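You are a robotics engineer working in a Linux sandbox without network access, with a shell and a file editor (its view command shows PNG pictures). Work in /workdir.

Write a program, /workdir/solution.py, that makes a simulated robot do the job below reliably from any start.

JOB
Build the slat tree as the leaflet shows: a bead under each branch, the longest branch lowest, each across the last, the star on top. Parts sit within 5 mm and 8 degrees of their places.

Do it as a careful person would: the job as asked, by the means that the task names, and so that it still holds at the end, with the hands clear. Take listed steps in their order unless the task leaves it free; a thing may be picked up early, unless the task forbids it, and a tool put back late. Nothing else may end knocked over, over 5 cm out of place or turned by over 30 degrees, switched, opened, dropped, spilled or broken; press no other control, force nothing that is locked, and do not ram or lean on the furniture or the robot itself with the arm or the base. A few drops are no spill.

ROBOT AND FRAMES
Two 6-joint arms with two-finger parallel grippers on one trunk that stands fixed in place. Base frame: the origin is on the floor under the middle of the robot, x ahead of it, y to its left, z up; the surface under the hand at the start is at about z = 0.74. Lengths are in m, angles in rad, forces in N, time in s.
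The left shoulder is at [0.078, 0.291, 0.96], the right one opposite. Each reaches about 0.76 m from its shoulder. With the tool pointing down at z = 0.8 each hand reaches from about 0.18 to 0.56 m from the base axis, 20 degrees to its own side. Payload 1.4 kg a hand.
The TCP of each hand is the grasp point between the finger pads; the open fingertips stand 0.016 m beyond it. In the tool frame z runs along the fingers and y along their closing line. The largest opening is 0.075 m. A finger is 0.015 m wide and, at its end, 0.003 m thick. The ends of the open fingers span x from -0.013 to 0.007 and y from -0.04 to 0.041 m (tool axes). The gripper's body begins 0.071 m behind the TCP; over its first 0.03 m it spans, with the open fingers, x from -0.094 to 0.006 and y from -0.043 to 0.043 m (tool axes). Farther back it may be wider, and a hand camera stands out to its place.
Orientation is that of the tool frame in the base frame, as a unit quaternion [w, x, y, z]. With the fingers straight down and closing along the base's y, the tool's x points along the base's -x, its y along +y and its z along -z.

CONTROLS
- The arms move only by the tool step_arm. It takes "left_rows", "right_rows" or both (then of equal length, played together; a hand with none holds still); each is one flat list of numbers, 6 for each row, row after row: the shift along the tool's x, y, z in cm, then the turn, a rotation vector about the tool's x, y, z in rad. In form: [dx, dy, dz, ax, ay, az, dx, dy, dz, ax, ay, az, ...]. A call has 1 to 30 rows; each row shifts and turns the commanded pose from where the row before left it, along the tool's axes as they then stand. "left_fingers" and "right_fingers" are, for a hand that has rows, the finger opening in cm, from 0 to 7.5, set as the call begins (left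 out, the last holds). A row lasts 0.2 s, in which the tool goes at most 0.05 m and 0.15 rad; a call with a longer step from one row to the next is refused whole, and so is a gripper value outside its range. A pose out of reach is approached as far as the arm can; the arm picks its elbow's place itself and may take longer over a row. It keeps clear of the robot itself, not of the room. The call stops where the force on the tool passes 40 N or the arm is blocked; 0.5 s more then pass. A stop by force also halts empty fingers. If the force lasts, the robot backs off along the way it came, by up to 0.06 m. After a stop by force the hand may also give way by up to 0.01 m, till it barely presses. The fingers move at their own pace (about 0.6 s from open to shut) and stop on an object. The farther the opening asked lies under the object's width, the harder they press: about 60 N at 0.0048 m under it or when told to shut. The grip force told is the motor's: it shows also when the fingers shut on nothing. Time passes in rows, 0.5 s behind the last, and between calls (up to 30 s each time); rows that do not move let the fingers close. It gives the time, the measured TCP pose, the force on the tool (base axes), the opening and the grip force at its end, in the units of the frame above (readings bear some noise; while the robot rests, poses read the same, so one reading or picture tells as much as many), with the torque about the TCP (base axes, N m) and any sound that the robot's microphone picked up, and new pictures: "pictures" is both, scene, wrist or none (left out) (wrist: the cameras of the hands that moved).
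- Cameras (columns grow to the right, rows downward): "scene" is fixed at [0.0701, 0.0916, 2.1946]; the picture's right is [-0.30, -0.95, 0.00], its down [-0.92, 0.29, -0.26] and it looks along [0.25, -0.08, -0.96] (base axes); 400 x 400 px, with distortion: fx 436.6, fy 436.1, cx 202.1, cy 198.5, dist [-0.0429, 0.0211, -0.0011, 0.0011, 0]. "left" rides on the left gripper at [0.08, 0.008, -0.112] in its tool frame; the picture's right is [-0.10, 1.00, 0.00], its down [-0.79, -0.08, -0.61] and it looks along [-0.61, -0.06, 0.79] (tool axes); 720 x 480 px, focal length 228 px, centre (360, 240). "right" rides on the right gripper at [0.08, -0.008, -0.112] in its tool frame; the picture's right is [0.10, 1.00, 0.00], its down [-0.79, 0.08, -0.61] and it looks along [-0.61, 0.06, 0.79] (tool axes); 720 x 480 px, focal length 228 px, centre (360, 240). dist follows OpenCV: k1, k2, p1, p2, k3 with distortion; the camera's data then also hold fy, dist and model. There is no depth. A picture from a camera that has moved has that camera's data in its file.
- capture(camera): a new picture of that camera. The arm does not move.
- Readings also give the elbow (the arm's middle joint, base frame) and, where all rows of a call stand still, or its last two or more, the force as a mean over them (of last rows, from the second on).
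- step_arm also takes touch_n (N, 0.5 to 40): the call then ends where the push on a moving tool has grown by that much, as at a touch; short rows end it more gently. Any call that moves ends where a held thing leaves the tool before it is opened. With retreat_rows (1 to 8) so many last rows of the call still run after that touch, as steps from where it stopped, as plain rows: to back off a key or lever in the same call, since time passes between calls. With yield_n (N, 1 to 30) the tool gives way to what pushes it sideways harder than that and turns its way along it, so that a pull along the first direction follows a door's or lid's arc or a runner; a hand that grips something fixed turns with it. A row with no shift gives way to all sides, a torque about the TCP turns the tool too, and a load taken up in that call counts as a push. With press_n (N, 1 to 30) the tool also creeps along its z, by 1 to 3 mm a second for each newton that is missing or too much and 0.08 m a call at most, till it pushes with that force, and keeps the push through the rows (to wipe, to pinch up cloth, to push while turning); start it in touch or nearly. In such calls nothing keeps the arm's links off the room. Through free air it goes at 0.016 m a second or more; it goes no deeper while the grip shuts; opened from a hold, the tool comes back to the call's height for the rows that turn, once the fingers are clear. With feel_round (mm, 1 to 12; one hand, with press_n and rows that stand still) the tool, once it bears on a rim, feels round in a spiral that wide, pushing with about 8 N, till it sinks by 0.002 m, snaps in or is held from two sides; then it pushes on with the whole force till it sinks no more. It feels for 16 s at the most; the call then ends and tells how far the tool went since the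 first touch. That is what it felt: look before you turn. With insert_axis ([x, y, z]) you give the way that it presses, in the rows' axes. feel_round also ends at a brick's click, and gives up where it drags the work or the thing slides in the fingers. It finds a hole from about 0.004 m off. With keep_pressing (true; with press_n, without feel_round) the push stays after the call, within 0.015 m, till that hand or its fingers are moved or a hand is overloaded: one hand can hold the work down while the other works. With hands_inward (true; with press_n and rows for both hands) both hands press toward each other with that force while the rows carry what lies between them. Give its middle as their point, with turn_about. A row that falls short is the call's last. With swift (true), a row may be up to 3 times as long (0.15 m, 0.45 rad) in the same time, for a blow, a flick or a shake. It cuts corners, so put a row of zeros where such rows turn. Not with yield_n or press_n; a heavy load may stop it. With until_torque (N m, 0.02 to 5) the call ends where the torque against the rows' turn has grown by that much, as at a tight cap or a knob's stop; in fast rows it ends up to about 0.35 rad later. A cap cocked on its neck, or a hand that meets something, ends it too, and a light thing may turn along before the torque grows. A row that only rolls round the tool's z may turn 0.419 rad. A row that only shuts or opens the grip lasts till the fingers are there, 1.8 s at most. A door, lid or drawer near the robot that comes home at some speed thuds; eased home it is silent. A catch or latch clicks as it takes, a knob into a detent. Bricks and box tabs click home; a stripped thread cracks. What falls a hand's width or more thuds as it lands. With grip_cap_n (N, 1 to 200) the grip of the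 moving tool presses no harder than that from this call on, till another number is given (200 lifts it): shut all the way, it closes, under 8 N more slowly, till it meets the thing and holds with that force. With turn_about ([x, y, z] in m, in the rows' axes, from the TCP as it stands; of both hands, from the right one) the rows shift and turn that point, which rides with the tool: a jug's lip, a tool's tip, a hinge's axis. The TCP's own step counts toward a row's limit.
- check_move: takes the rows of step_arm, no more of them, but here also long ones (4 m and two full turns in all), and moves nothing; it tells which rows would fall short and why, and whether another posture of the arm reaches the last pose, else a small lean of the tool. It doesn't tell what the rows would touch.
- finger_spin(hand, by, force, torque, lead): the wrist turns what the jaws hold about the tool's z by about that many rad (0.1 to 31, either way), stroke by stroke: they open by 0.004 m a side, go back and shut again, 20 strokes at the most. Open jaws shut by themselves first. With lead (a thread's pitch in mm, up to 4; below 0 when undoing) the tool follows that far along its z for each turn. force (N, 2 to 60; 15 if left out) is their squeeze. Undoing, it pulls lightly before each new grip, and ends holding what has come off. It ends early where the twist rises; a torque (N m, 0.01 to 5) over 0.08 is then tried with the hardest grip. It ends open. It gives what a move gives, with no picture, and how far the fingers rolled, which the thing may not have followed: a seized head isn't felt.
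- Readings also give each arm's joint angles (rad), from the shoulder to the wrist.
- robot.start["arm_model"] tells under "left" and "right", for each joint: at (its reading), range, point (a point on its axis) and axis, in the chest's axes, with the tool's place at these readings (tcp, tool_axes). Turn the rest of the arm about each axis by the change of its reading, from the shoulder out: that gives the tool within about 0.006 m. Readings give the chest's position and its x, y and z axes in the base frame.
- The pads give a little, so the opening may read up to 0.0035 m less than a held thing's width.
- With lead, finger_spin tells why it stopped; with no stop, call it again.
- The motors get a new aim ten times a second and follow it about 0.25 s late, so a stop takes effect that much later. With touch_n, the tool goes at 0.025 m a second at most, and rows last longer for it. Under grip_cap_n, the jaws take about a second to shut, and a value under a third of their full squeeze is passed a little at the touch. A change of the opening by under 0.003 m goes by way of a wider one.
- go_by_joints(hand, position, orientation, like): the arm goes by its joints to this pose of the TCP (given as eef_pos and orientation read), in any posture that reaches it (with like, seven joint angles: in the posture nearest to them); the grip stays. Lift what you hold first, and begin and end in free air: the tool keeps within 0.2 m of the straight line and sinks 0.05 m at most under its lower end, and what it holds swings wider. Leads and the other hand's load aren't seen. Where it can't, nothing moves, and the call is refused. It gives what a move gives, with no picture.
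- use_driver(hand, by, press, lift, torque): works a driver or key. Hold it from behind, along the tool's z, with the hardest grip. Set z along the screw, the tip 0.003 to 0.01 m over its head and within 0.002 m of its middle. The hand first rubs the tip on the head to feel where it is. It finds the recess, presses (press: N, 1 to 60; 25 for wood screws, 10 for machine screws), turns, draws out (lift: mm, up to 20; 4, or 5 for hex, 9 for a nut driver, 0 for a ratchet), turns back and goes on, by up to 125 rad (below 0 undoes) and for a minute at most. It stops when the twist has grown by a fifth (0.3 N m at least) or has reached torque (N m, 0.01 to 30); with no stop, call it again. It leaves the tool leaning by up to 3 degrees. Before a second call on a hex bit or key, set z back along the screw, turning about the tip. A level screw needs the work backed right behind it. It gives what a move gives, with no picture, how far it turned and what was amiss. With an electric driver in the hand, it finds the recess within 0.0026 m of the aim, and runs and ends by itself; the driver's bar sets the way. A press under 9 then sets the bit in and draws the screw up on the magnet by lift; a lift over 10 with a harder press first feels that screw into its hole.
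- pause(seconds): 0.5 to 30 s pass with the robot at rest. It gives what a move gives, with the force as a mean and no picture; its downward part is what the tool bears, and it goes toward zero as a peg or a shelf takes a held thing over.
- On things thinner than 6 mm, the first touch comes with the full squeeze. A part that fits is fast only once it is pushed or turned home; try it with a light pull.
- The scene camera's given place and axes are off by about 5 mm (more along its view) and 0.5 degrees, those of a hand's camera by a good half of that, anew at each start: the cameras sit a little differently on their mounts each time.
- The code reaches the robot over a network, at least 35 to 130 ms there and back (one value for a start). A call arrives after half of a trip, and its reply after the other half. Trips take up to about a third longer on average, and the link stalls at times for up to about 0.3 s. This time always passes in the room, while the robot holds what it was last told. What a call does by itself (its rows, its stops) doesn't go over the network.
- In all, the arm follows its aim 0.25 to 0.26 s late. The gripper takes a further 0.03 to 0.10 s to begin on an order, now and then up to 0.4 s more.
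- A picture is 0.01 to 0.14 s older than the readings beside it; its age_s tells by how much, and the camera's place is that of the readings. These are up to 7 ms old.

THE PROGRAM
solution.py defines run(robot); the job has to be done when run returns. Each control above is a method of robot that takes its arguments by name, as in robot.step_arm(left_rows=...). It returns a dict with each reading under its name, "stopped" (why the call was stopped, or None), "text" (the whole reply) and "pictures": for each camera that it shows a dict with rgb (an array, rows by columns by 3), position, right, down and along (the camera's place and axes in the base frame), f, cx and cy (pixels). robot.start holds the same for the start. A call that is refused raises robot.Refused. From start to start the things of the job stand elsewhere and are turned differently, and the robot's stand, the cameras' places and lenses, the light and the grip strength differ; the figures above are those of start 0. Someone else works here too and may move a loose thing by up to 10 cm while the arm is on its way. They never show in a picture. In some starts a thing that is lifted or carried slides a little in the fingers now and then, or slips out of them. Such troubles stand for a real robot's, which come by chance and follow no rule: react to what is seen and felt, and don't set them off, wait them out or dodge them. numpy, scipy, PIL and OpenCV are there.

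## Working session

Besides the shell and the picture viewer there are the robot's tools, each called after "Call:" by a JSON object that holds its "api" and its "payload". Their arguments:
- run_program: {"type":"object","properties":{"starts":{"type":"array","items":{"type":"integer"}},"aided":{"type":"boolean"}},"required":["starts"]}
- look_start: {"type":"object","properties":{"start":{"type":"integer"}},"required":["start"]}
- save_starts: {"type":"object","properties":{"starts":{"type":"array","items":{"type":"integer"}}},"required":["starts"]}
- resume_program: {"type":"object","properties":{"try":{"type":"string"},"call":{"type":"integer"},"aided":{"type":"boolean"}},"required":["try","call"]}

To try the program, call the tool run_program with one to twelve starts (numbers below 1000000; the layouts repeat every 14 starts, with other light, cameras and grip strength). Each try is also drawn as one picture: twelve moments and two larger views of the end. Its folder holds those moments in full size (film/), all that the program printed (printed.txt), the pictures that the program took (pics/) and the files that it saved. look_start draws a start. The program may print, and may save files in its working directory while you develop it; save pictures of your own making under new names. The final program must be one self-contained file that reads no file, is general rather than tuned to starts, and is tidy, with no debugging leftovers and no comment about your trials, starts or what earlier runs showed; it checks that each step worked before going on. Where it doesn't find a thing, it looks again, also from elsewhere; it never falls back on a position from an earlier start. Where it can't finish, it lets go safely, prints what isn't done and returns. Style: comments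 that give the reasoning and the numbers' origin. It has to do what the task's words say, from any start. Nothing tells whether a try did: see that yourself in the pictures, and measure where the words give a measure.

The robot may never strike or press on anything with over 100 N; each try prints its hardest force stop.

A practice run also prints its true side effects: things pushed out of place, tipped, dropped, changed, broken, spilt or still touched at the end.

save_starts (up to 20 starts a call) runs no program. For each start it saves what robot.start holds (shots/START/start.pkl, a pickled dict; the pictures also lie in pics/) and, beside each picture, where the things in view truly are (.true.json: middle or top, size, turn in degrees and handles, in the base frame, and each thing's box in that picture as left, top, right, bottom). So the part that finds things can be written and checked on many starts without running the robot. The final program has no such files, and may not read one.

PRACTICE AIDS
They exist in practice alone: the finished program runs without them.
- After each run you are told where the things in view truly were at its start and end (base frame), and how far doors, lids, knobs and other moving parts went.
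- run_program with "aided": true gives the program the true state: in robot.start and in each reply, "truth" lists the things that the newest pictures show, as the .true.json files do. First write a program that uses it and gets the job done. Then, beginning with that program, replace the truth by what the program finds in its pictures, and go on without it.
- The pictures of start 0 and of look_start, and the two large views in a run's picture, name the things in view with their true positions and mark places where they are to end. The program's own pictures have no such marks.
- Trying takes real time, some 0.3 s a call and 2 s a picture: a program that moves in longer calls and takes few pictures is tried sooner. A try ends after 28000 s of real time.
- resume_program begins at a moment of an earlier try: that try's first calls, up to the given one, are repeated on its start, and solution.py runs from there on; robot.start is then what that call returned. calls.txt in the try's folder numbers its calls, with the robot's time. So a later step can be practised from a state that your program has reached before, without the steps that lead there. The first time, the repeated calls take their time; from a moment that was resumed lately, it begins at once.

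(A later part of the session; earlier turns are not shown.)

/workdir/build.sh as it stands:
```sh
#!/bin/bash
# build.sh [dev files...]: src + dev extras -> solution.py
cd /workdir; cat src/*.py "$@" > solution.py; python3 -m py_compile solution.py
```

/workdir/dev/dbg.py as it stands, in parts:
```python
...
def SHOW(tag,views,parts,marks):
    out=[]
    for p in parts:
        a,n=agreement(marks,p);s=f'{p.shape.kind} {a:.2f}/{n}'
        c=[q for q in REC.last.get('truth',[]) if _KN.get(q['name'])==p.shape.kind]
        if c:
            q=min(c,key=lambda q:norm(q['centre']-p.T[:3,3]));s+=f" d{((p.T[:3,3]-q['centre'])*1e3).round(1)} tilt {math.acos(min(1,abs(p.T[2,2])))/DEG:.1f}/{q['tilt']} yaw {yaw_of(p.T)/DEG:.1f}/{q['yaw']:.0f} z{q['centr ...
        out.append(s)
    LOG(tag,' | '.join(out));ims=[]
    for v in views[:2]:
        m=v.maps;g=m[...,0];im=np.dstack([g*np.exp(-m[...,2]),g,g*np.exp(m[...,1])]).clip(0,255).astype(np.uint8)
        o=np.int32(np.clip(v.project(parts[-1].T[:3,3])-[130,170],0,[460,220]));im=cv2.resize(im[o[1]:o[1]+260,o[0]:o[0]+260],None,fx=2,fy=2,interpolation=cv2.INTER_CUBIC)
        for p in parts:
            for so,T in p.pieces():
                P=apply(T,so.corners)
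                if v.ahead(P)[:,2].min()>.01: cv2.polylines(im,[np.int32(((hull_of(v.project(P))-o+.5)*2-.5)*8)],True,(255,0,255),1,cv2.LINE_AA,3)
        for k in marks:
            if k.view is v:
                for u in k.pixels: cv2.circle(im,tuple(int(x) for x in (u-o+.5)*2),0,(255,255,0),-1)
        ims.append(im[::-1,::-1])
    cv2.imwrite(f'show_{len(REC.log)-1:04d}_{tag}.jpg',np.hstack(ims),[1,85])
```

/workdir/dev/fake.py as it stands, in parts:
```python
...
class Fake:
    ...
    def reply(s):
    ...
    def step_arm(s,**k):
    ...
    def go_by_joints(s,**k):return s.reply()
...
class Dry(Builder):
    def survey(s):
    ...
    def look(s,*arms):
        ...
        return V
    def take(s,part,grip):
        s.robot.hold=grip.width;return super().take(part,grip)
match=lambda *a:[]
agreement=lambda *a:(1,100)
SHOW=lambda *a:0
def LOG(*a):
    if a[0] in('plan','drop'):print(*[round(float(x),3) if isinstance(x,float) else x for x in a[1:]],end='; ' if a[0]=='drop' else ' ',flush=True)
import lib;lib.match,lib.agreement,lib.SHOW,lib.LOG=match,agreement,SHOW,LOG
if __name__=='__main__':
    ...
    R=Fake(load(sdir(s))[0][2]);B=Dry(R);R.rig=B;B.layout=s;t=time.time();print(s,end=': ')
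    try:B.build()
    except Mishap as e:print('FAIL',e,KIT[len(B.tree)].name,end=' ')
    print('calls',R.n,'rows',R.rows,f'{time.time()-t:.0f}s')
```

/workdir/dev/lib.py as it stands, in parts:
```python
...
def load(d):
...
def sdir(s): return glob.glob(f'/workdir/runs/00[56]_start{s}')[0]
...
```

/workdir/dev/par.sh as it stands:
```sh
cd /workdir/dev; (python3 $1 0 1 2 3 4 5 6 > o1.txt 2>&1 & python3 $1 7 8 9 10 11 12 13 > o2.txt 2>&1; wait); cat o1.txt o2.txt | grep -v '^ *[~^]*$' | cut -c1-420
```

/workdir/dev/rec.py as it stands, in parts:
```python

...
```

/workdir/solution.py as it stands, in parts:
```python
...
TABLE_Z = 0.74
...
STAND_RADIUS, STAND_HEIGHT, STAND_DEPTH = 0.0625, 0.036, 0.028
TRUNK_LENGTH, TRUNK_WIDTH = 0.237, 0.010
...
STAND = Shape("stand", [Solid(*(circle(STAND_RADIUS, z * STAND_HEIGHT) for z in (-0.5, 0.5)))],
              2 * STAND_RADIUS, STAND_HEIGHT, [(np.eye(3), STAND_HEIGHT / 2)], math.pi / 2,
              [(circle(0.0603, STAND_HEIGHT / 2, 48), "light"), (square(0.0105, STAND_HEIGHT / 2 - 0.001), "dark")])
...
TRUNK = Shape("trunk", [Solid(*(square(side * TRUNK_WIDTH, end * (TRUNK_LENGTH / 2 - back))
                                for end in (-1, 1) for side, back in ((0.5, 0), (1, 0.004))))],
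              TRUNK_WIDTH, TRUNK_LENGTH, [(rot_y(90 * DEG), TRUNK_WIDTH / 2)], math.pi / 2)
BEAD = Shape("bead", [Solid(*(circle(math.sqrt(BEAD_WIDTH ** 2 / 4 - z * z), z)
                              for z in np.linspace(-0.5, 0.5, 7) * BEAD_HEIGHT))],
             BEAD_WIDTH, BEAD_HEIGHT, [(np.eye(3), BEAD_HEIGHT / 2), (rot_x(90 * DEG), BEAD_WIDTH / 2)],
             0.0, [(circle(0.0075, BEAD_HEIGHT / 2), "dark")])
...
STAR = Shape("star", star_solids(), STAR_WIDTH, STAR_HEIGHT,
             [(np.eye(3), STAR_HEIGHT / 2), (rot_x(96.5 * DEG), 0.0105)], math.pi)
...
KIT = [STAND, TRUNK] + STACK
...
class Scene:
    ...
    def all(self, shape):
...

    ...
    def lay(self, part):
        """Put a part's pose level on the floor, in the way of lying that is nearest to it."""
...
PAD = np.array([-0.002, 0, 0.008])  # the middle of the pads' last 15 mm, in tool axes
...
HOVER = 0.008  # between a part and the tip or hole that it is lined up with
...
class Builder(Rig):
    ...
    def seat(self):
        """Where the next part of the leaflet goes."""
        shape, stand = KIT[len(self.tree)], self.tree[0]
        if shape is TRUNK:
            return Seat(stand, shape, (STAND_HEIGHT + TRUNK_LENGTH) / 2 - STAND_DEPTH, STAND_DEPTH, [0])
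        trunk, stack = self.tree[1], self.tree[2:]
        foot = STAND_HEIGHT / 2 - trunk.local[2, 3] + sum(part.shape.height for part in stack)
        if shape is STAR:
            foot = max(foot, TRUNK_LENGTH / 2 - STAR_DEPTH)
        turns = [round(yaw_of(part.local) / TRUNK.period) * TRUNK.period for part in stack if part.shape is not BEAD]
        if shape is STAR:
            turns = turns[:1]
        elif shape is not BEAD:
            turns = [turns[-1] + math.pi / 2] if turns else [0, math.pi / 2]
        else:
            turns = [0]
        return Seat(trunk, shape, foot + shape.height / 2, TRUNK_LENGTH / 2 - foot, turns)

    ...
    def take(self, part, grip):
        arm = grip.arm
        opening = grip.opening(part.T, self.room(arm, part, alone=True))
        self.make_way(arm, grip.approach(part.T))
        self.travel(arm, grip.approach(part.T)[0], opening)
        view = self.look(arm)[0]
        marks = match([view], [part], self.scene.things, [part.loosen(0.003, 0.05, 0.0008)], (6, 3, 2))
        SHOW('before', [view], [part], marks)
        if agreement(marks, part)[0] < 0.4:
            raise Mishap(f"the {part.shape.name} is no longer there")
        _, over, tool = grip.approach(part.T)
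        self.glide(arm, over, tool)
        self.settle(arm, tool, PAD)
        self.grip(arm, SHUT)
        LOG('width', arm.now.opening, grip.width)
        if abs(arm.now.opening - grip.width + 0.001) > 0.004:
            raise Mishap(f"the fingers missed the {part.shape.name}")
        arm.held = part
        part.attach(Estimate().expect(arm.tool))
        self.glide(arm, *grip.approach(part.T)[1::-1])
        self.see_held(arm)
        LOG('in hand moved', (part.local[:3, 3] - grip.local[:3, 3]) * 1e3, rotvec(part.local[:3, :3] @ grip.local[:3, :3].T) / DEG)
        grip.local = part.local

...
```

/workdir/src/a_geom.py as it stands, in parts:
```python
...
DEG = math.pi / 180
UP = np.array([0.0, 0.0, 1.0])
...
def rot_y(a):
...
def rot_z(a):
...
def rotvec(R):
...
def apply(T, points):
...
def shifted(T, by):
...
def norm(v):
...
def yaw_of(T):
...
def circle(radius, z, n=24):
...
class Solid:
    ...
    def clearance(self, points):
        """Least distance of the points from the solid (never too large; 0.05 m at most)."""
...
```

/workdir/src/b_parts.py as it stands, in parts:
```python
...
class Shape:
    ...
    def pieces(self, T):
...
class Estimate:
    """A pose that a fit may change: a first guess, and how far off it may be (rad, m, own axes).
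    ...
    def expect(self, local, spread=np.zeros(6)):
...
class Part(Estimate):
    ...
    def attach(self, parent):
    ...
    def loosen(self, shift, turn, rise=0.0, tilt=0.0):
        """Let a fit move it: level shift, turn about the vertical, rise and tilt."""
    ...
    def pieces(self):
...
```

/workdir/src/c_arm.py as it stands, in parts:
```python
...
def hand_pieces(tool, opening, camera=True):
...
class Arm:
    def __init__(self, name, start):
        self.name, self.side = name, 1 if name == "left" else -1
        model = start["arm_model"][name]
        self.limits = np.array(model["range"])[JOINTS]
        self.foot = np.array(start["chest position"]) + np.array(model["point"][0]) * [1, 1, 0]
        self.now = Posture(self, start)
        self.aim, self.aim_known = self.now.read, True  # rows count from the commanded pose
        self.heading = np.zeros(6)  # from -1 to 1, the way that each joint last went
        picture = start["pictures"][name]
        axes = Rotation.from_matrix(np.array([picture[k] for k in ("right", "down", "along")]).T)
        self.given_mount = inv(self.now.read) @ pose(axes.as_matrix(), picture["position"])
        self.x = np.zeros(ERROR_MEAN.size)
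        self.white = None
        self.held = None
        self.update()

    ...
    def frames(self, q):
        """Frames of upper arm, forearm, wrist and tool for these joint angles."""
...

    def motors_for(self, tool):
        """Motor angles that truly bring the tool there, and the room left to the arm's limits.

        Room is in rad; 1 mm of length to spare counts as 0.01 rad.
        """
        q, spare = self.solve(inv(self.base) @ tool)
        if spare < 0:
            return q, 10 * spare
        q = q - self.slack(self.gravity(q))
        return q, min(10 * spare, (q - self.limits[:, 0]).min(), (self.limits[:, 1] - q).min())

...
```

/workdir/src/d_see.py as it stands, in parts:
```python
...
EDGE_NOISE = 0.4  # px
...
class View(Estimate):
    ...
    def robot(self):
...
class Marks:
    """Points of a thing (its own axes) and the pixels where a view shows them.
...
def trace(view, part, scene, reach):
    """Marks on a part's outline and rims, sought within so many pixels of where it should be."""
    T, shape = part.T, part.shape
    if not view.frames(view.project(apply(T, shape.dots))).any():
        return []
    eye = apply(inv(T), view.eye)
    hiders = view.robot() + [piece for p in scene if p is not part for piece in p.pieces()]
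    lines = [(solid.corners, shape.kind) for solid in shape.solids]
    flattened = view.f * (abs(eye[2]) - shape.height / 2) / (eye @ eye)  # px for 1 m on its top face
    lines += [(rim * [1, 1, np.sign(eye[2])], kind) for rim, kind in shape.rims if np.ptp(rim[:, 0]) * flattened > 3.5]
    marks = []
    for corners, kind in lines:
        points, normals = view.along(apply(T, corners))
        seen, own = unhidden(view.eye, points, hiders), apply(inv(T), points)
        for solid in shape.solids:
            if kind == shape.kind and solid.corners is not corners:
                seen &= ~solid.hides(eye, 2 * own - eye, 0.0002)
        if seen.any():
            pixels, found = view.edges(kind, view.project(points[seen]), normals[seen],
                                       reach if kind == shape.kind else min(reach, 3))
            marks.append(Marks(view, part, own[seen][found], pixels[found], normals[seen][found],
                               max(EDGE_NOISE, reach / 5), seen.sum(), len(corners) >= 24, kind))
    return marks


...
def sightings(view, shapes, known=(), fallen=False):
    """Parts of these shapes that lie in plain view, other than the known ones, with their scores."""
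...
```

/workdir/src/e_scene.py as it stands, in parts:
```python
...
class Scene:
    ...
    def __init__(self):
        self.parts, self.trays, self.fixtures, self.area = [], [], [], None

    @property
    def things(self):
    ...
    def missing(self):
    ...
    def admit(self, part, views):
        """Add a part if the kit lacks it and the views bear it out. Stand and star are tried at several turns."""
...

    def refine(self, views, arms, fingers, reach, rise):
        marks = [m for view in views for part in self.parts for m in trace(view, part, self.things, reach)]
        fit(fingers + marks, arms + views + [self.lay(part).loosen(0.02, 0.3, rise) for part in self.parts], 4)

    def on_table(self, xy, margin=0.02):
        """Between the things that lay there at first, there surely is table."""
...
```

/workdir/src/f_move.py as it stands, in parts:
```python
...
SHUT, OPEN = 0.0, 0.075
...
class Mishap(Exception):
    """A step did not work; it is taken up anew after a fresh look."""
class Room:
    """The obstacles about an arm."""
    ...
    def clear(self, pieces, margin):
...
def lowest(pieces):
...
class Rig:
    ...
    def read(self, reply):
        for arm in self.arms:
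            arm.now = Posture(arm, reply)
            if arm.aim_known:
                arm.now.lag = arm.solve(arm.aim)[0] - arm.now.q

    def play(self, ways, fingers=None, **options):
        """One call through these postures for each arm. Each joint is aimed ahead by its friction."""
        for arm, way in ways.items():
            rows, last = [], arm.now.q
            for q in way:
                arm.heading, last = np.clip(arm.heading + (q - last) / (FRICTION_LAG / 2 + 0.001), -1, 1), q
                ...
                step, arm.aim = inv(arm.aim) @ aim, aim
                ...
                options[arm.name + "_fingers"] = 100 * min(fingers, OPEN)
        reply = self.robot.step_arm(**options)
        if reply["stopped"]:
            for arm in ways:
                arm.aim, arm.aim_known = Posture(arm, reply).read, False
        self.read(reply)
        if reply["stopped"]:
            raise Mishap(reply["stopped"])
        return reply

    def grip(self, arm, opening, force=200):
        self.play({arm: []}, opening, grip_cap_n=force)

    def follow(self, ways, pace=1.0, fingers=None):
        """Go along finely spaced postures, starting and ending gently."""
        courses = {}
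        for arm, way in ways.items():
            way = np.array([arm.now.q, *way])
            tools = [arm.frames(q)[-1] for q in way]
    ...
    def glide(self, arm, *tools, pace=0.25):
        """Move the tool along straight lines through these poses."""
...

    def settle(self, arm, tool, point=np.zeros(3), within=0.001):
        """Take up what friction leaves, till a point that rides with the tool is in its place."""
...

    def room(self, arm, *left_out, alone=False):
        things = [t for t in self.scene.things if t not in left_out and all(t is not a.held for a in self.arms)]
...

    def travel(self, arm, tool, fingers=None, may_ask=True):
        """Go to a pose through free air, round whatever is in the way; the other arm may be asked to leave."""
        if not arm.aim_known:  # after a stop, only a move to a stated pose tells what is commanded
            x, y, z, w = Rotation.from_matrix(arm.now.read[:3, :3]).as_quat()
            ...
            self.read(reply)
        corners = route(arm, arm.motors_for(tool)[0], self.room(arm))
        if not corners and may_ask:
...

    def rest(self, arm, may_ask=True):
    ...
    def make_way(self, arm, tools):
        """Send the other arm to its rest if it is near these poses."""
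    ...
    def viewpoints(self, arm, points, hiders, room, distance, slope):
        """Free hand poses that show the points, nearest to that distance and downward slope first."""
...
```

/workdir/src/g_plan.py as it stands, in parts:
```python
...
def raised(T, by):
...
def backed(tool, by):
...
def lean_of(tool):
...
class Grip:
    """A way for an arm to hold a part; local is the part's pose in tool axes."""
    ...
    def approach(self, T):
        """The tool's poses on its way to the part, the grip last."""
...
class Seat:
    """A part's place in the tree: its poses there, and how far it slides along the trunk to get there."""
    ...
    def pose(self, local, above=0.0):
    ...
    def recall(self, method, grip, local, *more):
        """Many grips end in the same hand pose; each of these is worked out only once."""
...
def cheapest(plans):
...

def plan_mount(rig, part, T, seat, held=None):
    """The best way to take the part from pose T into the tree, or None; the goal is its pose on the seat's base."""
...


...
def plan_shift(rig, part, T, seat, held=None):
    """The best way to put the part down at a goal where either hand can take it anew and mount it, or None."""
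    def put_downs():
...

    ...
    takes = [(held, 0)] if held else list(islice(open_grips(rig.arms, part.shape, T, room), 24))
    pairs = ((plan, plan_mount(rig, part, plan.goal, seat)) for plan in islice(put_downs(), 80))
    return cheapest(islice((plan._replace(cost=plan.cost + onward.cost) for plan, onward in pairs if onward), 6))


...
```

```bash
cd /workdir && cat > src/h_build.py <<'E'
# ---------------------------------------------------------------- building

BORNE_OUT = 0.3  # a part that is there shows 0.5 to 0.9 of its outline, one that is gone under 0.15
ENTRY = 0.012  # three times the trunk's taper: by then a part is on, or plainly held up
MAX_STEPS, MAX_MISHAPS = 120, 20
# Where to look for a thing that is missing: beside the robot's shelf first, which the survey sees worst.
LOOKOUTS = [(x, side * y) for x in (0.17, 0.45, 0.68) for y in (0.52, 0.3, 0.08) for side in (-1, 1)]


class Builder(Rig):
    def __init__(self, robot):
        super().__init__(robot)
        self.tree = []  # the stand and what is mounted on it, from below

    def seat(self):
        """Where the next part of the leaflet goes."""
        shape, stand = KIT[len(self.tree)], self.tree[0]
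        if shape is TRUNK:
            return Seat(stand, shape, (STAND_HEIGHT + TRUNK_LENGTH) / 2 - STAND_DEPTH, STAND_DEPTH, [0])
        trunk, stack = self.tree[1], self.tree[2:]
        foot = STAND_DEPTH - TRUNK_LENGTH / 2 + sum(part.shape.height for part in stack)
        turns = [yaw_of(part.guess) for part in stack if part.shape is not BEAD]
        if shape is BEAD:
            turns = [0]
        elif shape is STAR:  # the leaflet shows it in line with the longest branch
            turns = turns[:1]
        else:
            turns = [turns[-1] + math.pi / 2] if turns else [0, math.pi / 2]
        return Seat(trunk, shape, foot + shape.height / 2, TRUNK_LENGTH / 2 - foot, turns)

    # Looking

    def inspect(self, arm, points, distance, slope, *left_out):
        """A view of these points from a good place, or None where this arm has none."""
        hiders = [piece for thing in self.scene.things if thing not in left_out for piece in thing.pieces()]
        for tool in islice(self.viewpoints(arm, points, hiders, self.room(arm, alone=True), distance, slope), 1):
            self.make_way(arm, [tool])
            self.travel(arm, tool, OPEN)
            return self.look(arm)[0]
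        return None

    def nearest_arms(self, xy):
        return sorted((arm for arm in self.arms if not arm.held), key=lambda arm: norm(arm.foot[:2] - xy))

    def search(self, places=()):
        """Look for the missing parts: from both sides at the likely places, then all over the table."""
        looks = [(arm, xy) for xy in places for arm in self.nearest_arms(xy)]
        for arm, xy in looks + [(self.nearest_arms(xy)[0], xy) for xy in LOOKOUTS]:
            if self.scene.missing():
                view = self.inspect(arm, circle(0.02, TABLE_Z + 0.02, 6) + [*xy, 0], 0.28, 55 * DEG, *self.scene.parts)
                if view:
                    self.scene.notice(view, self.tree)
                    SHOW('search', [view], [], [])

    def lose(self, part, xy):
        self.scene.parts.remove(part)
        self.scene.lost_at.append(xy)

    def see_loose(self, arm, part):
        """Measure a part anew, right before the hand goes down to it."""
        view = self.look(arm)[0]
        marks = match([view], [part], self.scene.things, [part.loosen(0.003, 0.05, 0.0005)], (8, 4, 2, 2))
        SHOW('before', [view], [part], marks)
        self.scene.lay(part)
        if agreement(marks, part)[0] < BORNE_OUT:
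            self.lose(part, part.xy)
            raise Mishap(f"the {part.shape.name} is no longer where it was")

    def see_held(self, arm):
        """Measure how a part sits in the fingers. If it has slid far, other first guesses are tried."""
        view, part = self.look(arm)[0], arm.held
        results, before = [], part.local
        for x, z, turn in sorted(product((0, -0.007, 0.007), (0, -0.007, 0.007), (0, -0.3, 0.3)), key=np.count_nonzero):
            part.expect(pose(rot_y(turn), PAD + [x, 0, z]) @ pose(p=-PAD) @ before).loosen(0.004, 0.1, 0.003, 0.1)
            marks = match([view], [part], [], [part], (10, 6, 3, 2, 2))
            results.append((agreement(marks, part)[0] - 0.05 * np.count_nonzero([x, z, turn]), part.local))
            if results[-1][0] > 0.6:
                break
        score, local = max(results, key=lambda result: result[0])
        part.expect(local if score > BORNE_OUT else before)
        SHOW('held', [view], [part], marks)
        LOG('in hand', len(results), (local[:3, 3] - before[:3, 3]) * 1e3, rotvec(local[:3, :3] @ before[:3, :3].T) / DEG)
        return score > BORNE_OUT

    def fit_tree(self, views, part):
        """Measure the tree, which wobbles and slides a little at each touch, and a part at it, as the first view sees them."""
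        stand, *mounted = self.tree
        free = views[1:] + [self.scene.lay(stand).loosen(0.004, 0.02, 0.0007, 0.003), *mounted, part]
        marks = match(views, self.tree + [part], self.scene.things, free, (8, 4, 2, 2))
        SHOW('tree', views, self.tree[:2] + [part], marks)
        return marks

    def adopt(self, arm, part, seat, local):
        """Count a part to the tree if it is seen on its seat, be it from where the hands are or from nearer."""
        part.parent = seat.base
        # Trunk and holes have about 0.6 mm of play, which allows some 2 degrees.
        place = pose(rot_z(yaw_of(local)), local[:3, 3])
        spread = [0.02, 0.02, 0.02, 0.002, 0.002, 0.001] if part.shape is TRUNK else [0.015, 0.015, 0.03, 0.0004, 0.0004, 0.0007]
        for other in (None, arm, self.other(arm)):
            part.expect(place, spread)
            views = ([self.inspect(other, apply(part.T, part.shape.corners), 0.25, 20 * DEG, *self.tree, part)]
                     if other else self.look(arm, self.other(arm)))
            if views[0] and agreement(self.fit_tree(views, part), part)[0] > BORNE_OUT and norm(part.local[:3, 3] - place[:3, 3]) < 0.005:
                self.tree.append(part)
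                return True
        return False

    # Handling

    def reach(self, part, grip, opening):
        """Bring the fingers down to a part, after a last look at it."""
        arm = grip.arm
        self.make_way(arm, grip.approach(part.T))
        self.travel(arm, grip.approach(part.T)[0], opening)
        self.see_loose(arm, part)
        _, over, tool = grip.approach(part.T)
        self.glide(arm, over, tool)
        return tool

    def leave(self, grip, T):
        self.glide(grip.arm, *grip.approach(T)[1::-1])

    def take(self, plan):
        _, part, grip, _ = plan
        arm, opening = grip.arm, grip.opening(part.T, self.room(None, part, alone=True))
        self.settle(arm, self.reach(part, grip, opening), PAD)
        self.grip(arm, SHUT)
        LOG('width', arm.now.opening, grip.width)
        T = part.T
        if not -0.006 < arm.now.opening - grip.width < 0.003:  # the pads give by up to 3.5 mm
            self.grip(arm, opening)
            self.leave(grip, T)
            self.lose(part, part.xy)
            raise Mishap(f"the fingers missed the {part.shape.name}")
        part.attach(Estimate().expect(arm.tool))
        arm.held, arm.width = part, grip.width
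        self.leave(grip, T)

    def put(self, plan):
        _, part, grip, goal = plan
        arm, opening = grip.arm, grip.opening(goal, self.room(None, alone=True))
        self.make_way(arm, grip.approach(goal))
        self.travel(arm, grip.approach(goal)[0])
        self.see_held(arm)
        grip.local = part.local
        self.glide(arm, *grip.approach(goal)[1:])
        self.grip(arm, opening)
        arm.held = part.parent = None
        self.scene.lay(part.expect(arm.tool @ grip.local))
        self.leave(grip, part.T)

    def push(self, plan):
        """Drag or swing a part with the shut fingertips; where it has got to is looked for afterward."""
        _, part, tip, goal = plan
        arm, way = tip.arm, goal[:3, 3] - part.T[:3, 3]
        self.make_way(arm, [tip.tool(part.T), tip.tool(goal)])
        self.travel(arm, raised(tip.tool(part.T), ARRIVAL), SHUT)
        self.see_loose(arm, part)
        tool = tip.tool(part.T)
        self.lose(part, goal[:2, 3])
        self.glide(arm, raised(tool, 0.01))
        self.settle(arm, raised(tool, 0.01), PAD)
        self.glide(arm, tool, pace=0.1)
        LOG('tip down', (arm.tool - tool)[:3, 3] * 1e3, arm.now.force)
        self.glide(arm, shifted(tool, way), pace=0.12)
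        LOG('pulled', (arm.tool - shifted(tool, way))[:3, 3] * 1e3, arm.now.force, 'goal', goal[:3, 3] * 1e3, yaw_of(goal) / DEG)
        self.glide(arm, raised(arm.tool, ARRIVAL))

    def watch(self, plan, seat, drop):
        """Post the other hand's camera where it sees part and trunk meet, across the carrying hand's view."""
        _, part, grip, local = plan
        arm, watcher = grip.arm, self.other(grip.arm)
        way = [grip.tool(seat.pose(local, above)) for above in (seat.slide + HOVER, seat.slide + ARRIVAL, (seat.slide + drop) / 2, drop)]
        swept = [piece for tool in way + [backed(way[-1], RETREAT)] for piece in arm.pieces(arm.motors_for(tool)[0])]
        mouth = seat.pose(local, seat.slide - part.shape.height / 2)[:3, 3]
        points = mouth + np.outer(np.linspace(0, 0.06, 7) if part.shape is TRUNK else np.linspace(-0.008, 0.006, 7), UP)
        hiders = hand_pieces(way[0], grip.width) + [piece for f in self.scene.fixtures for piece in f.pieces()]
        room = Room([t for t in self.scene.things if t is not part], swept + arm.pieces())
        for tool in self.viewpoints(watcher, points, hiders, room, 0.22, 25 * DEG):
            if abs(tool[:3, 1] @ way[0][:3, 1]) < 0.8:
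                return self.travel(watcher, tool, OPEN)
        LOG('NO WATCH')
        return self.rest(watcher)

    def measure(self, plan, seat, above):
        """How far the held part's lower end is off its way, so far above the seat: shift, and turn in rad."""
        _, part, grip, local = plan
        for again in (False, True):
            if again and not self.see_held(grip.arm):
                raise Mishap(f"the {part.shape.name} can't be seen in the fingers")
            marks = self.fit_tree(self.look(grip.arm, self.other(grip.arm)), part.loosen(0.003, 0.05, 0.003, 0.06))
            if agreement(marks, part)[0] > 0.5:
                break
        if agreement(marks, seat.base)[0] < BORNE_OUT:
            raise Mishap(f"the {seat.base.shape.name} is no longer where it was")
        grip.local, goal = part.local, seat.pose(local, above)
        low = -np.sign(goal[2, 2]) * part.shape.height / 2 * UP
        shift, turn = apply(part.T, low) - apply(goal, low), rotvec(part.T[:3, :3] @ goal[:3, :3].T)
        LOG('off', above - seat.slide, shift * 1e3, turn / DEG, grip.arm.now.force)
        return shift, norm(turn[:2] if part.shape is BEAD else turn)

    def enter(self, plan, seat):
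        """Line the part up by both cameras and feed its first bit; tells whether it went on."""
        _, part, grip, local = plan
        # The taper takes up 2.8 mm. Friction leaves a random 1 to 2 mm of each correction, so
        # the demand is eased from one correction to the next.
        for within in np.linspace(0.0012, 0.0024, 7):
            self.glide(grip.arm, grip.tool(seat.pose(local, seat.slide + HOVER)))
            shift, turn = self.measure(plan, seat, seat.slide + HOVER)
            if norm(shift[:2]) < within and turn < 2 * DEG:
                break
        self.glide(grip.arm, grip.tool(seat.pose(local, seat.slide - ENTRY)), pace=0.08)
        shift, turn = self.measure(plan, seat, seat.slide - ENTRY)
        return norm(shift[:2]) < 0.006 and shift[2] < ENTRY - 0.005 and turn < 8 * DEG

    def mount(self, plan, seat):
        _, part, grip, local = plan
        arm, drop = grip.arm, seat.recall(seat.drop, grip, local)
        self.watch(plan, seat, drop)
        self.travel(arm, grip.tool(seat.pose(local, seat.slide + ARRIVAL)))
        self.measure(plan, seat, seat.slide + ARRIVAL)
        entered = False
        try:
            entered = self.enter(plan, seat)
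            if entered:
                # Trunk and star are pressed home with some 5 N; the others are set down.
                self.glide(arm, grip.tool(seat.pose(local, drop - 0.004 * (part.shape in (TRUNK, STAR)))), pace=0.2)
                LOG('down', drop, (arm.tool - grip.tool(seat.pose(local, drop)))[:3, 3] * 1e3, arm.now.force)
        except Mishap as mishap:
            print(f"{part.shape.name}: {mishap}")
        if arm.holds() and not entered:
            self.glide(arm, raised(arm.tool, HOVER + 0.003), grip.tool(seat.pose(local, seat.slide + ARRIVAL)), pace=0.1)
            raise Mishap(f"the {part.shape.name} did not go on")
        self.grip(arm, grip.width + RELEASE)
        arm.held = None
        self.glide(arm, backed(arm.tool, RETREAT))
        if not self.adopt(arm, part, seat, local):
            self.lose(part, seat.base.xy)
            raise Mishap(f"the {part.shape.name} is not on its seat")

    # The job

    def step(self):
        """Do the next thing that the leaflet's next part needs."""
        if self.scene.lost_at:
            places, self.scene.lost_at = self.scene.lost_at, []
            self.search(places)
        seat = self.seat()
        for arm in self.arms:
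            if arm.held:
                return self.deliver(arm, seat)
        parts = sorted((p for p in self.scene.all(seat.shape) if p not in self.tree), key=lambda p: norm(p.xy - seat.base.xy))
        if not parts:
            self.scene.lost_at.append(seat.base.xy)
            raise Mishap(f"no {seat.shape.name} is to be seen")
        plan = cheapest(plan_mount(self, p, p.T, seat) for p in parts) or first(plan_shift(self, p, p.T, seat) for p in parts)
        if plan:
            LOG('take', plan.part.shape.name, plan.grip.arm.name, lean_of(plan.grip.tool(plan.part.T)) / DEG, plan.cost)
            return self.take(plan)
        plan = first(planner(self, p) for planner in (plan_drag, plan_turn) for p in parts)
        if not plan:
            self.lose(parts[0], parts[0].xy)
            raise Mishap(f"no hand gets at the {seat.shape.name}")
        LOG('push', plan.part.shape.name, plan.grip.arm.name)
        return self.push(plan)

    def deliver(self, arm, seat):
        """Mount what a hand holds, or put it down for a better grip."""
        part = arm.held
        self.see_held(arm)
        if not arm.holds():
            arm.held = None
            self.lose(part, arm.tool[:2, 3])
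            raise Mishap(f"the {part.shape.name} has slipped out")
        grip = Grip(arm, part.shape, part.local, arm.width)
        plan = plan_mount(self, part, part.T, seat, grip)
        if plan:
            LOG('mount', part.shape.name, plan.cost)
            return self.mount(plan, seat)
        plan = plan_shift(self, part, part.T, seat, grip) or plan_shift(self, part, part.T, None, grip)
        if not plan:
            raise Mishap(f"there is no place to put the {part.shape.name} down")
        LOG('put', part.shape.name, plan.cost)
        return self.put(plan)

    def build(self):
        self.survey()
        self.search()
        self.tree, mishaps = self.scene.all(STAND), 0
        for _ in range(MAX_STEPS):
            if 0 < len(self.tree) < len(KIT) and mishaps < MAX_MISHAPS:
                try:
                    self.step()
                except (Mishap, self.robot.Refused) as mishap:
                    print(f"Trying again: {mishap}")
                    LOG('MISHAP', mishap)
                    mishaps += 1

    def finish(self):
        """Put down what is still held and take both hands clear."""
        for arm in sorted(self.arms, key=lambda arm: not arm.held):
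            try:
                if arm.holds():
                    part = arm.held
                    plan = plan_shift(self, part, part.T, None, Grip(arm, part.shape, part.local, arm.width))
                    if plan:
                        self.put(plan)
                self.rest(arm)
            except (Mishap, self.robot.Refused) as mishap:
                print(f"The {arm.name} arm stays where it is: {mishap}")


def run(robot):
    builder = Builder(robot)
    try:
        builder.build()
    except (Mishap, robot.Refused) as mishap:
        print(f"Giving up: {mishap}")
    builder.finish()
    left = [shape.name for shape in KIT[len(builder.tree):]]
    print("Not mounted: " + ", ".join(left) if left else "The tree is built.")
E
python3 - <<'E'
def sub(f,*pairs):
    s=open(f).read()
    for a,b in zip(pairs[::2],pairs[1::2]):
        assert a in s,a
        s=s.replace(a,b)
    open(f,'w').write(s)
import inspect
open('/workdir/dev/ed.py','w').write('''def sub(f,*pairs):
    import glob
    f=f if '/' in f else glob.glob(f'/workdir/src/{f}_*.py')[0];s=open(f).read()
    for a,b in zip(pairs[::2],pairs[1::2]):
        if isinstance(a,tuple):
            i=s.index(a[0]);j=s.index(a[1],i) if a[1] else len(s);s=s[:i]+b+s[j:]
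        else:
            assert a in s,a
            s=s.replace(a,b)
    open(f,'w').write(s)
''')
E
cd dev; python3 - <<'E'
from ed import sub
sub('f',('        reply = self.robot.step_arm(**options)','    def grip('),'''        reply = self.robot.step_arm(**options)
        self.read(reply)
        LOG('HEARD', reply.get('heard')) if reply.get('heard') else 0
        if reply["stopped"]:
            for arm in ways:
                self.hold_still(arm)
            raise Mishap(reply["stopped"])
        return reply

    def hold_still(self, arm):
        """After a stop, only a move to a stated pose tells what is commanded: the one where the tool is."""
        arm.aim = arm.now.read
        x, y, z, w = Rotation.from_matrix(arm.aim[:3, :3]).as_quat()
        self.read(self.robot.go_by_joints(hand=arm.name, position=arm.aim[:3, 3].tolist(),
                                          orientation=[w, x, y, z], like=np.insert(arm.now.q, 2, 0).tolist()))

''','''            if arm.aim_known:
                arm.now.lag''','''            arm.now.lag''',
('        if not arm.aim_known:','        corners = route'),'',
('    def settle(','    def room('),'''    def settle(self, arm, tool, point):
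        """Take up what friction leaves, till a point that rides with the tool is within 1.7 mm."""
        for _ in range(3):
            LOG('settle', (apply(arm.tool, point) - apply(tool, point)) * 1e3)
            if norm(apply(arm.tool, point) - apply(tool, point)) < 0.0017:
                return
            self.glide(arm, tool)

''')
sub('c','self.aim, self.aim_known = self.now.read, True','self.aim = self.now.read','''        self.held = None
''','''        self.held, self.width = None, 0.0
''','''    def motors_for(''','''    def holds(self):
        """Whether the fingers are still held apart by what they took."""
        return bool(self.held) and self.now.opening > self.width / 2

    def motors_for(''')
sub('e','''self.parts, self.trays, self.fixtures, self.area = [], [], [], None
''','''self.parts, self.trays, self.fixtures, self.area = [], [], [], None
        self.lost_at = []  # places where parts went out of sight
''','''    def refine(''','''    def notice(self, view, tree):
        """Forget loose parts that are plainly gone from a view, and add missing ones that it shows."""
        for part in [p for p in self.parts if p not in tree and not p.parent and norm(p.T[:3, 3] - view.eye) < 0.4]:
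            score, size = agreement(trace(view, part, self.things, 3), part)
            if score < 0.08 and size > 15:
                LOG('GONE', part.shape.name, part.xy, score, size)
                self.parts.remove(part)
        for score, part in sorted(sightings(view, self.missing(), self.parts, True), key=lambda sighting: -sighting[0]):
            if self.on_table(part.xy, -0.15):
                self.admit(self.lay(part), [view])
                LOG('sighted', part.shape.name, score, part in self.parts, part.T[:3, 3] * 1e3, yaw_of(part.T) / DEG, part.T[2, :3])

    def refine(''')
sub('g','''def plan_mount(''','''def first(plans):
    return next(filter(None, plans), None)


def plan_mount(''','''    pairs = (''','''    if not seat:
        return first(put_downs())
    pairs = (''','''where either hand can take it anew and mount it, or None."""''','''from which either hand can mount it (if there is a seat), or None."""''')
sub('d','''            marks.append(Marks(view, part, own[seen][found], pixels[found], normals[seen][found],
                               max(EDGE_NOISE, reach / 5), seen.sum(), len(corners) >= 24, kind))''','''            rough = 0.001 * view.f / norm(eye) * (shape is STAND and kind != "dark")  # the bark is uneven
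            marks.append(Marks(view, part, own[seen][found], pixels[found], normals[seen][found],
                               max(EDGE_NOISE, reach / 5, rough), seen.sum(), len(corners) >= 16, kind))''')
sub('/workdir/dev/dbg.py',"        o=np.int32(","        if not parts:ims.append(im[::-1,::-1]);continue\n        o=np.int32(")
sub('/workdir/dev/fake.py',('    def take(s','match=lambda'),'''    def take(s,plan):
        s.robot.hold=plan.grip.width;return super().take(plan)
    def push(s,plan):
        p=plan.part;T=p.T;s.robot.hold=0.;super().push(plan);s.scene.parts.append(p)
        tip=apply(plan.grip.tool(T),PAD)
        if norm(tip[:2]-T[:2,3])<.02:p.expect(plan.goal)
        else:
            h=T[:3,0]*p.shape.length/2;h*=np.sign(h@(tip-T[:3,3]));pv=T[:3,3]-.5*h;p.expect(pose(rot_z(.55*np.sign(np.cross(h,(plan.goal-T)[:3,3])[2])),pv)@pose(p=-pv)@T)
        s.inspect(s.nearest_arms(p.xy)[0],circle(0.02, TABLE_Z + 0.02, 6) + [*p.xy, 0], 0.28, 55 * DEG, *s.scene.parts) or print('NOVIEW')
''',("    if a[0] in('plan'","import lib"),'''    if a[0] in('put','push','MISHAP','NO WATCH'):print(*a[:2],end='; ',flush=True)
''',("    try:B.build()","    print('calls'"),"    lib.MAX_MISHAPS=3;B.search=lambda *a:0;B.build();B.finish();print('TREE',len(B.tree),end=' ')\n")
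E
bash par.sh fake.py
```

```text
0: put bead; put 70 mm branch; TREE 17 calls 373 rows 2611 34s
1: put bead; push 158 mm branch; put 158 mm branch; Trying again: the right arm has no free way
MISHAP the right arm has no free way; Trying again: the right arm has no free way
MISHAP the right arm has no free way; Trying again: the right arm has no free way
MISHAP the right arm has no free way; TREE 5 calls 146 rows 1074 42s
2: put bead; push 136 mm branch; push 136 mm branch; push 136 mm branch; put 136 mm branch; put bead; put 70 mm branch; Trying again: no bead is to be seen
MISHAP no bead is to be seen; Trying again: no bead is to be seen
MISHAP no bead is to be seen; Trying again: no bead is to be seen
MISHAP no bead is to be seen; TREE 14 calls 387 rows 2781 52s
3: put bead; Trying again: the right arm has no free way
MISHAP the right arm has no free way; Trying again: the right arm has no free way
MISHAP the right arm has no free way; Trying again: the right arm has no free way
MISHAP the right arm has no free way; The right arm stays where it is: the right arm has no free way
TREE 3 calls 76 rows 552 38s
4: put bead; push 180 mm branch; put 158 mm branch; put 114 mm branch; TREE 17 calls 398 rows 2781 42s
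5: put bead; push 158 mm branch; push 114 mm branch; TREE 17 calls 369 rows 2498 25s
6: put bead; push 158 mm branch; put 136 mm branch; put 48 mm branch; TREE 17 calls 395 rows 2782 33s
7: put trunk; put bead; push 48 mm branch; TREE 17 calls 381 rows 2698 38s
8: put bead; push 180 mm branch; push 158 mm branch; put 158 mm branch; put 114 mm branch; push 92 mm branch; put 92 mm branch; put 70 mm branch; TREE 17 calls 445 rows 3058 54s
9: put bead; put 114 mm branch; put bead; put star; TREE 17 calls 390 rows 2657 31s
10: put trunk; put bead; put 48 mm branch; TREE 17 calls 379 rows 2582 33s
11: put bead; put 180 mm branch; put 114 mm branch; put 92 mm branch; put 70 mm branch; NO WATCH; put bead; put 48 mm branch; TREE 17 calls 450 rows 3218 42s
12: put bead; push 158 mm branch; put 158 mm branch; put 114 mm branch; put 70 mm branch; TREE 17 calls 418 rows 2924 28s
13: put bead; put 114 mm branch; put 70 mm branch; push 48 mm branch; TREE 17 calls 389 rows 2723 42s
```

```bash
cd /workdir && ./build.sh dev/dbg.py dev/rec.py && cd dev && cat > r1.py <<'E'
from fake import *
_r=lib.route
def route(arm,goal,room):
    c=_r(arm,goal,room)
    if not c:
        for nm,q in(('start',arm.now.q),('goal',goal)):
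            P=arm.pieces(q);T=arm.frames(q)[-1]
            print(arm.name,nm,q,T[:3,3],'lean',lean_of(T)/DEG,'low',round(lowest(P),3),[(t.shape.name,i,round(float(c),4)) for t in B.scene.things for i,p in enumerate(P) if (c:=Room([t]).clearance([p],stop=-1))<.012],Room([],B.other(arm).pieces()).clearance(P))
        sys.exit()
    return c
lib.route=route
s=int(sys.argv[1]);R=Fake(load(sdir(s))[0][2]);B=Dry(R);R.rig=B;B.layout=s;B.search=lambda *a:0;B.build()
E
python3 r1.py 1 & python3 r1.py 3 > o2.txt; wait; cat o2.txt
```

```text
put bead; push 158 mm branch; put 158 mm branch; left start [ 0.293  0.417  2.257  0.477  0.738 -1.637] [0.313 0.126 0.791] lean 47.69134927841131 low 0.775 [('158 mm branch', 6, 0.0096)] 0.010019483489771552
left goal [ 0.26   0.009  1.515  1.107  0.792 -0.953] [0.373 0.122 1.093] lean 51.59563904779872 low 0.959 [] 0.02
put bead; right start [ 1.017  0.456  2.3   -0.419  2.239  0.537] [0.351 0.008 0.814] lean 57.00496417860414 low 0.792 [] 0.02
right goal [ 1.049 -0.103  1.659  0.856  2.071  0.498] [ 0.293 -0.017  1.089] lean 49.14989442259278 low 0.955 [] 0.02
```

Call:
{"api": "run_program", "payload": {"starts": [14,19,22,16], "aided": true}}

```text
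start 14: the program ran to its end; ended at 1443 s after 783 calls; force stops 0; side effects: none; picture: runs/010_start14/film.png
truly, at the start (base frame, m): log slice stand middle [0.518, 0.029, 0.758], turned -176.0 degrees; square tree trunk middle [0.435, -0.256, 0.749], turned -87.0 degrees; tree bead middle [0.292, -0.122, 0.748], turned 94.0 degrees; tree branch middle [0.377, 0.33, 0.75], turned -86.0 degrees; tree bead middle [0.311, 0.038, 0.748], turned 173.0 degrees; tree branch middle [0.519, 0.144, 0.746], turned 177.0 degrees; tree bead middle [0.333, -0.324, 0.752], turned -24.0 degrees; tree branch middle [0.269, 0.272, 0.75], turned -86.0 degrees; tree bead middle [0.348, -0.029, 0.748], turned -113.0 degrees; tree branch middle [0.671, 0.334, 0.746], turned -55.0 degrees; tree bead middle [0.355, -0.147, 0.748], turned -111.0 degrees; tree branch middle [0.251, 0.049, 0.746], turned -113.0 degrees; tree bead middle [0.35, -0.382, 0.752], turned 177.0 degrees; tree branch middle [0.301, 0.394, 0.75], turned 43.0 degrees; tree bead middle [0.55, -0.412, 0.752], turned -91.0 degrees; tree branch middle [0.329, 0.487, 0.746], turned -63.0 degrees
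truly, at the end (base frame, m): log slice stand middle [0.52, 0.031, 0.758], turned -178.0 degrees; square tree trunk middle [0.52, 0.03, 0.867], turned -87.0 degrees; tree bead middle [0.521, 0.031, 0.839], turned 133.0 degrees; tree branch middle [0.52, 0.031, 0.798], turned -177.0 degrees; tree bead middle [0.52, 0.03, 0.867], turned -105.0 degrees; tree branch middle [0.52, 0.031, 0.826], turned 93.0 degrees; tree bead middle [0.52, 0.03, 0.951], turned -45.0 degrees; tree branch middle [0.52, 0.03, 0.853], turned -177.0 degrees; tree bead middle [0.52, 0.031, 0.784], turned -148.0 degrees; tree branch middle [0.52, 0.03, 0.881], turned -87.0 degrees; tree bead middle [0.52, 0.031, 0.812], turned -82.0 degrees; tree branch middle [0.52, 0.03, 0.909], turned 3.0 degrees; tree bead middle [0.52, 0.03, 0.923], turned -71.0 degrees; tree branch middle [0.52, 0.029, 0.937], turned -87.0 degrees; tree bead middle [0.52, 0.03, 0.895], turned -17.0 degrees; tree branch middle [0.52, 0.029, 0.965], turned -177.0 degrees
Trying again: the 180 mm branch did not go on
star: the trunk is no longer where it was
Trying again: the star did not go on
star: the trunk is no longer where it was
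Trying again: the star did not go on
Trying again: the star did not go on
star: the trunk is no longer where it was
Trying again: the star did not go on
Trying again: the star did not go on
Trying again: the star did not go on
star: the trunk is no longer where it was
Trying again: the star did not go on
star: the trunk is no longer where it was
Trying again: the star did not go on
star: the trunk is no longer where it was
Trying again: the star did not go on
star: the trunk is no longer where it was
Trying again: the star did not go on
star: the trunk is no longer where it was
Trying again: the star did not go on
star: the trunk is no longer where it was
Trying again: the star did not go on
star: the trunk is no longer where it was
Trying again: the star did not go on
star: the trunk is no longer where it was
Trying again: the star did not go on
star: the trunk is no longer where it was
Trying again: the star did not go on
star: the trunk is no longer where it was
Trying again: the star did not go on
star: the trunk is no longer where it was
Trying again: the star did not go on
star: the trunk is no longer where it was
Trying again: the star did not go on
star: the trunk is no longer where it was
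Trying again: the star did not go on
Not mounted: star

start 19: the program ran to its end; ended at 287 s after 106 calls; force stops 0; side effects: none; picture: runs/010_start19/film.png
truly, at the start (base frame, m): log slice stand middle [0.41, 0.001, 0.758], turned -7.0 degrees; square tree trunk middle [0.494, -0.148, 0.749], turned -90.0 degrees; tree bead middle [0.685, 0.133, 0.748], turned -42.0 degrees; tree branch middle [0.488, 0.354, 0.75], turned -93.0 degrees; tree bead middle [0.686, -0.335, 0.748], turned 131.0 degrees; tree branch middle [0.748, 0.389, 0.746], turned -67.0 degrees; tree bead middle [0.418, -0.319, 0.752], turned 104.0 degrees; tree branch middle [0.395, 0.366, 0.75], turned -146.0 degrees; tree bead middle [0.69, -0.009, 0.748], turned -66.0 degrees; tree branch middle [0.608, 0.361, 0.75], turned -78.0 degrees; tree bead middle [0.627, -0.24, 0.752], turned 131.0 degrees; tree branch middle [0.619, 0.07, 0.746], turned -173.0 degrees; tree bead middle [0.559, -0.29, 0.752], turned -29.0 degrees; tree branch middle [0.424, 0.56, 0.746], turned 126.0 degrees; tree bead middle [0.606, 0.004, 0.748], turned 51.0 degrees; tree branch middle [0.338, 0.155, 0.746], turned 66.0 degrees
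truly, at the end (base frame, m): log slice stand middle [0.409, 0.001, 0.758], turned -7.0 degrees; square tree trunk middle [0.409, 0.001, 0.866], turned -96.0 degrees; tree bead middle [0.685, 0.133, 0.748], turned -42.0 degrees; tree branch middle [0.488, 0.354, 0.75], turned -93.0 degrees; tree bead middle [0.686, -0.335, 0.748], turned 131.0 degrees; tree branch middle [0.748, 0.389, 0.746], turned -67.0 degrees; tree bead middle [0.418, -0.319, 0.752], turned 104.0 degrees; tree branch middle [0.395, 0.366, 0.75], turned -146.0 degrees; tree bead middle [0.69, -0.009, 0.748], turned -66.0 degrees; tree branch middle [0.608, 0.361, 0.75], turned -78.0 degrees; tree bead middle [0.627, -0.24, 0.752], turned 131.0 degrees; tree branch middle [0.619, 0.07, 0.746], turned -173.0 degrees; tree bead middle [0.559, -0.29, 0.752], turned -29.0 degrees; tree branch middle [0.424, 0.56, 0.746], turned 126.0 degrees; tree bead middle [0.417, 0.047, 0.784], turned -4.0 degrees; tree branch middle [0.338, 0.155, 0.746], turned 66.0 degrees
Trying again: the bead is no longer where it was
Trying again: row 1 steps farther than a row can; nothing moved
Trying again: row 1 steps farther than a row can; nothing moved
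Trying again: row 1 steps farther than a row can; nothing moved
Trying again: row 1 steps farther than a row can; nothing moved
Trying again: row 1 steps farther than a row can; nothing moved
Trying again: row 1 steps farther than a row can; nothing moved
Trying again: row 1 steps farther than a row can; nothing moved
Trying again: row 1 steps farther than a row can; nothing moved
Trying again: row 1 steps farther than a row can; nothing moved
Trying again: row 1 steps farther than a row can; nothing moved
Trying again: row 1 steps farther than a row can; nothing moved
Trying again: row 1 steps farther than a row can; nothing moved
Trying again: row 1 steps farther than a row can; nothing moved
Trying again: row 1 steps farther than a row can; nothing moved
Trying again: row 1 steps farther than a row can; nothing moved
Trying again: row 1 steps farther than a row can; nothing moved
Trying again: row 1 steps farther than a row can; nothing moved
Trying again: row 1 steps farther than a row can; nothing moved
Trying again: row 1 steps farther than a row can; nothing moved
The left arm stays where it is: row 1 steps farther than a row can; nothing moved
Not mounted: bead, 180 mm branch, bead, 158 mm branch, bead, 136 mm branch, bead, 114 mm branch, bead, 92 mm branch, bead, 70 mm branch, bead, 48 mm branch, star

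start 22: the program ran to its end; ended at 2741 s after 1205 calls; force stops 0; side effects: none; picture: runs/010_start22/film.png
truly, at the start (base frame, m): log slice stand middle [0.461, -0.004, 0.758], turned -13.0 degrees; square tree trunk middle [0.495, -0.15, 0.749], turned -90.0 degrees; tree bead middle [0.346, -0.02, 0.748], turned 2.0 degrees; tree branch middle [0.669, 0.055, 0.746], turned 85.0 degrees; tree bead middle [0.502, -0.41, 0.748], turned -98.0 degrees; tree branch middle [0.607, 0.425, 0.75], turned -90.0 degrees; tree bead middle [0.35, -0.433, 0.748], turned 77.0 degrees; tree branch middle [0.345, 0.137, 0.746], turned -99.0 degrees; tree bead middle [0.738, -0.226, 0.748], turned 68.0 degrees; tree branch middle [0.581, 0.608, 0.746], turned -12.0 degrees; tree bead middle [0.482, -0.197, 0.752], turned 57.0 degrees; tree branch middle [0.601, 0.201, 0.746], turned -106.0 degrees; tree bead middle [0.313, -0.17, 0.748], turned 52.0 degrees; tree branch middle [0.318, 0.445, 0.746], turned -74.0 degrees; tree bead middle [0.599, -0.041, 0.748], turned -106.0 degrees; tree branch middle [0.498, 0.195, 0.746], turned 72.0 degrees
truly, at the end (base frame, m): log slice stand middle [0.462, -0.003, 0.758], turned -13.0 degrees; square tree trunk middle [0.461, -0.002, 0.867], turned -103.0 degrees; tree bead middle [0.384, 0.007, 0.752], turned -8.0 degrees; tree branch middle [0.461, -0.003, 0.798], turned 77.0 degrees; tree bead middle [0.461, -0.003, 0.812], turned -53.0 degrees; tree branch middle [0.461, -0.003, 0.826], turned 167.0 degrees; tree bead middle [0.461, -0.003, 0.867], turned -177.0 degrees; tree branch middle [0.461, -0.003, 0.853], turned -103.0 degrees; tree bead middle [0.461, -0.003, 0.923], turned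 129.0 degrees; tree branch middle [0.461, -0.003, 0.881], turned -13.0 degrees; tree bead middle [0.461, -0.002, 0.839], turned 121.0 degrees; tree branch middle [0.46, -0.002, 0.909], turned -103.0 degrees; tree bead middle [0.461, -0.002, 0.895], turned 68.0 degrees; tree branch middle [0.46, -0.002, 0.937], turned 167.0 degrees; tree bead middle [0.461, -0.003, 0.784], turned -164.0 degrees; tree branch middle [0.498, 0.195, 0.746], turned 72.0 degrees
Trying again: the bead is no longer where it was
Trying again: the 180 mm branch did not go on
Trying again: the 158 mm branch is no longer where it was
Trying again: no hand gets at the bead
Trying again: no bead is to be seen
Trying again: no bead is to be seen
Trying again: no bead is to be seen
Trying again: no bead is to be seen
Trying again: no bead is to be seen
Trying again: no bead is to be seen
Trying again: no bead is to be seen
Trying again: no bead is to be seen
Trying again: no hand gets at the bead
Trying again: no bead is to be seen
Trying again: no bead is to be seen
Trying again: no bead is to be seen
Trying again: no bead is to be seen
Trying again: no bead is to be seen
Trying again: no bead is to be seen
Trying again: no bead is to be seen
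Not mounted: bead, 48 mm branch, star

start 16: the program ran to its end; ended at 69 s after 25 calls; force stops 0; side effects: none; picture: runs/010_start16/film.png
truly, at the start (base frame, m): log slice stand middle [0.432, -0.081, 0.758], turned -90.0 degrees; square tree trunk middle [0.345, -0.3, 0.749], turned -90.0 degrees; tree bead middle [0.241, -0.133, 0.748], turned -87.0 degrees; tree branch middle [0.274, 0.243, 0.75], turned 105.0 degrees; tree bead middle [0.339, -0.486, 0.752], turned 179.0 degrees; tree branch middle [0.457, 0.275, 0.75], turned -90.0 degrees; tree bead middle [0.191, -0.148, 0.748], turned 115.0 degrees; tree branch middle [0.176, 0.201, 0.746], turned -91.0 degrees; tree bead middle [0.304, -0.621, 0.748], turned 56.0 degrees; tree branch middle [0.401, 0.295, 0.75], turned -90.0 degrees; tree bead middle [0.158, -0.482, 0.748], turned 158.0 degrees; tree branch middle [0.428, 0.15, 0.75], turned 5.0 degrees; tree bead middle [0.227, -0.218, 0.748], turned 61.0 degrees; tree branch middle [0.223, 0.414, 0.746], turned -145.0 degrees; tree bead middle [0.299, -0.367, 0.752], turned -1.0 degrees; tree branch middle [0.262, 0.019, 0.746], turned -134.0 degrees
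truly, at the end (base frame, m): log slice stand middle [0.432, -0.081, 0.758], turned -90.0 degrees; square tree trunk middle [0.345, -0.3, 0.749], turned -90.0 degrees; tree bead middle [0.241, -0.133, 0.748], turned -87.0 degrees; tree branch middle [0.274, 0.243, 0.75], turned 105.0 degrees; tree bead middle [0.339, -0.486, 0.752], turned 179.0 degrees; tree branch middle [0.457, 0.275, 0.75], turned -90.0 degrees; tree bead middle [0.191, -0.148, 0.748], turned 115.0 degrees; tree branch middle [0.176, 0.201, 0.746], turned -91.0 degrees; tree bead middle [0.304, -0.621, 0.748], turned 56.0 degrees; tree branch middle [0.401, 0.295, 0.75], turned -90.0 degrees; tree bead middle [0.158, -0.482, 0.748], turned 158.0 degrees; tree branch middle [0.428, 0.15, 0.75], turned 5.0 degrees; tree bead middle [0.227, -0.218, 0.748], turned 61.0 degrees; tree branch middle [0.223, 0.414, 0.746], turned -145.0 degrees; tree bead middle [0.299, -0.367, 0.752], turned -1.0 degrees; tree branch middle [0.262, 0.019, 0.746], turned -134.0 degrees
Giving up: the right arm has no free way
Not mounted: stand, trunk, bead, 180 mm branch, bead, 158 mm branch, bead, 136 mm branch, bead, 114 mm branch, bead, 92 mm branch, bead, 70 mm branch, bead, 48 mm branch, star
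```

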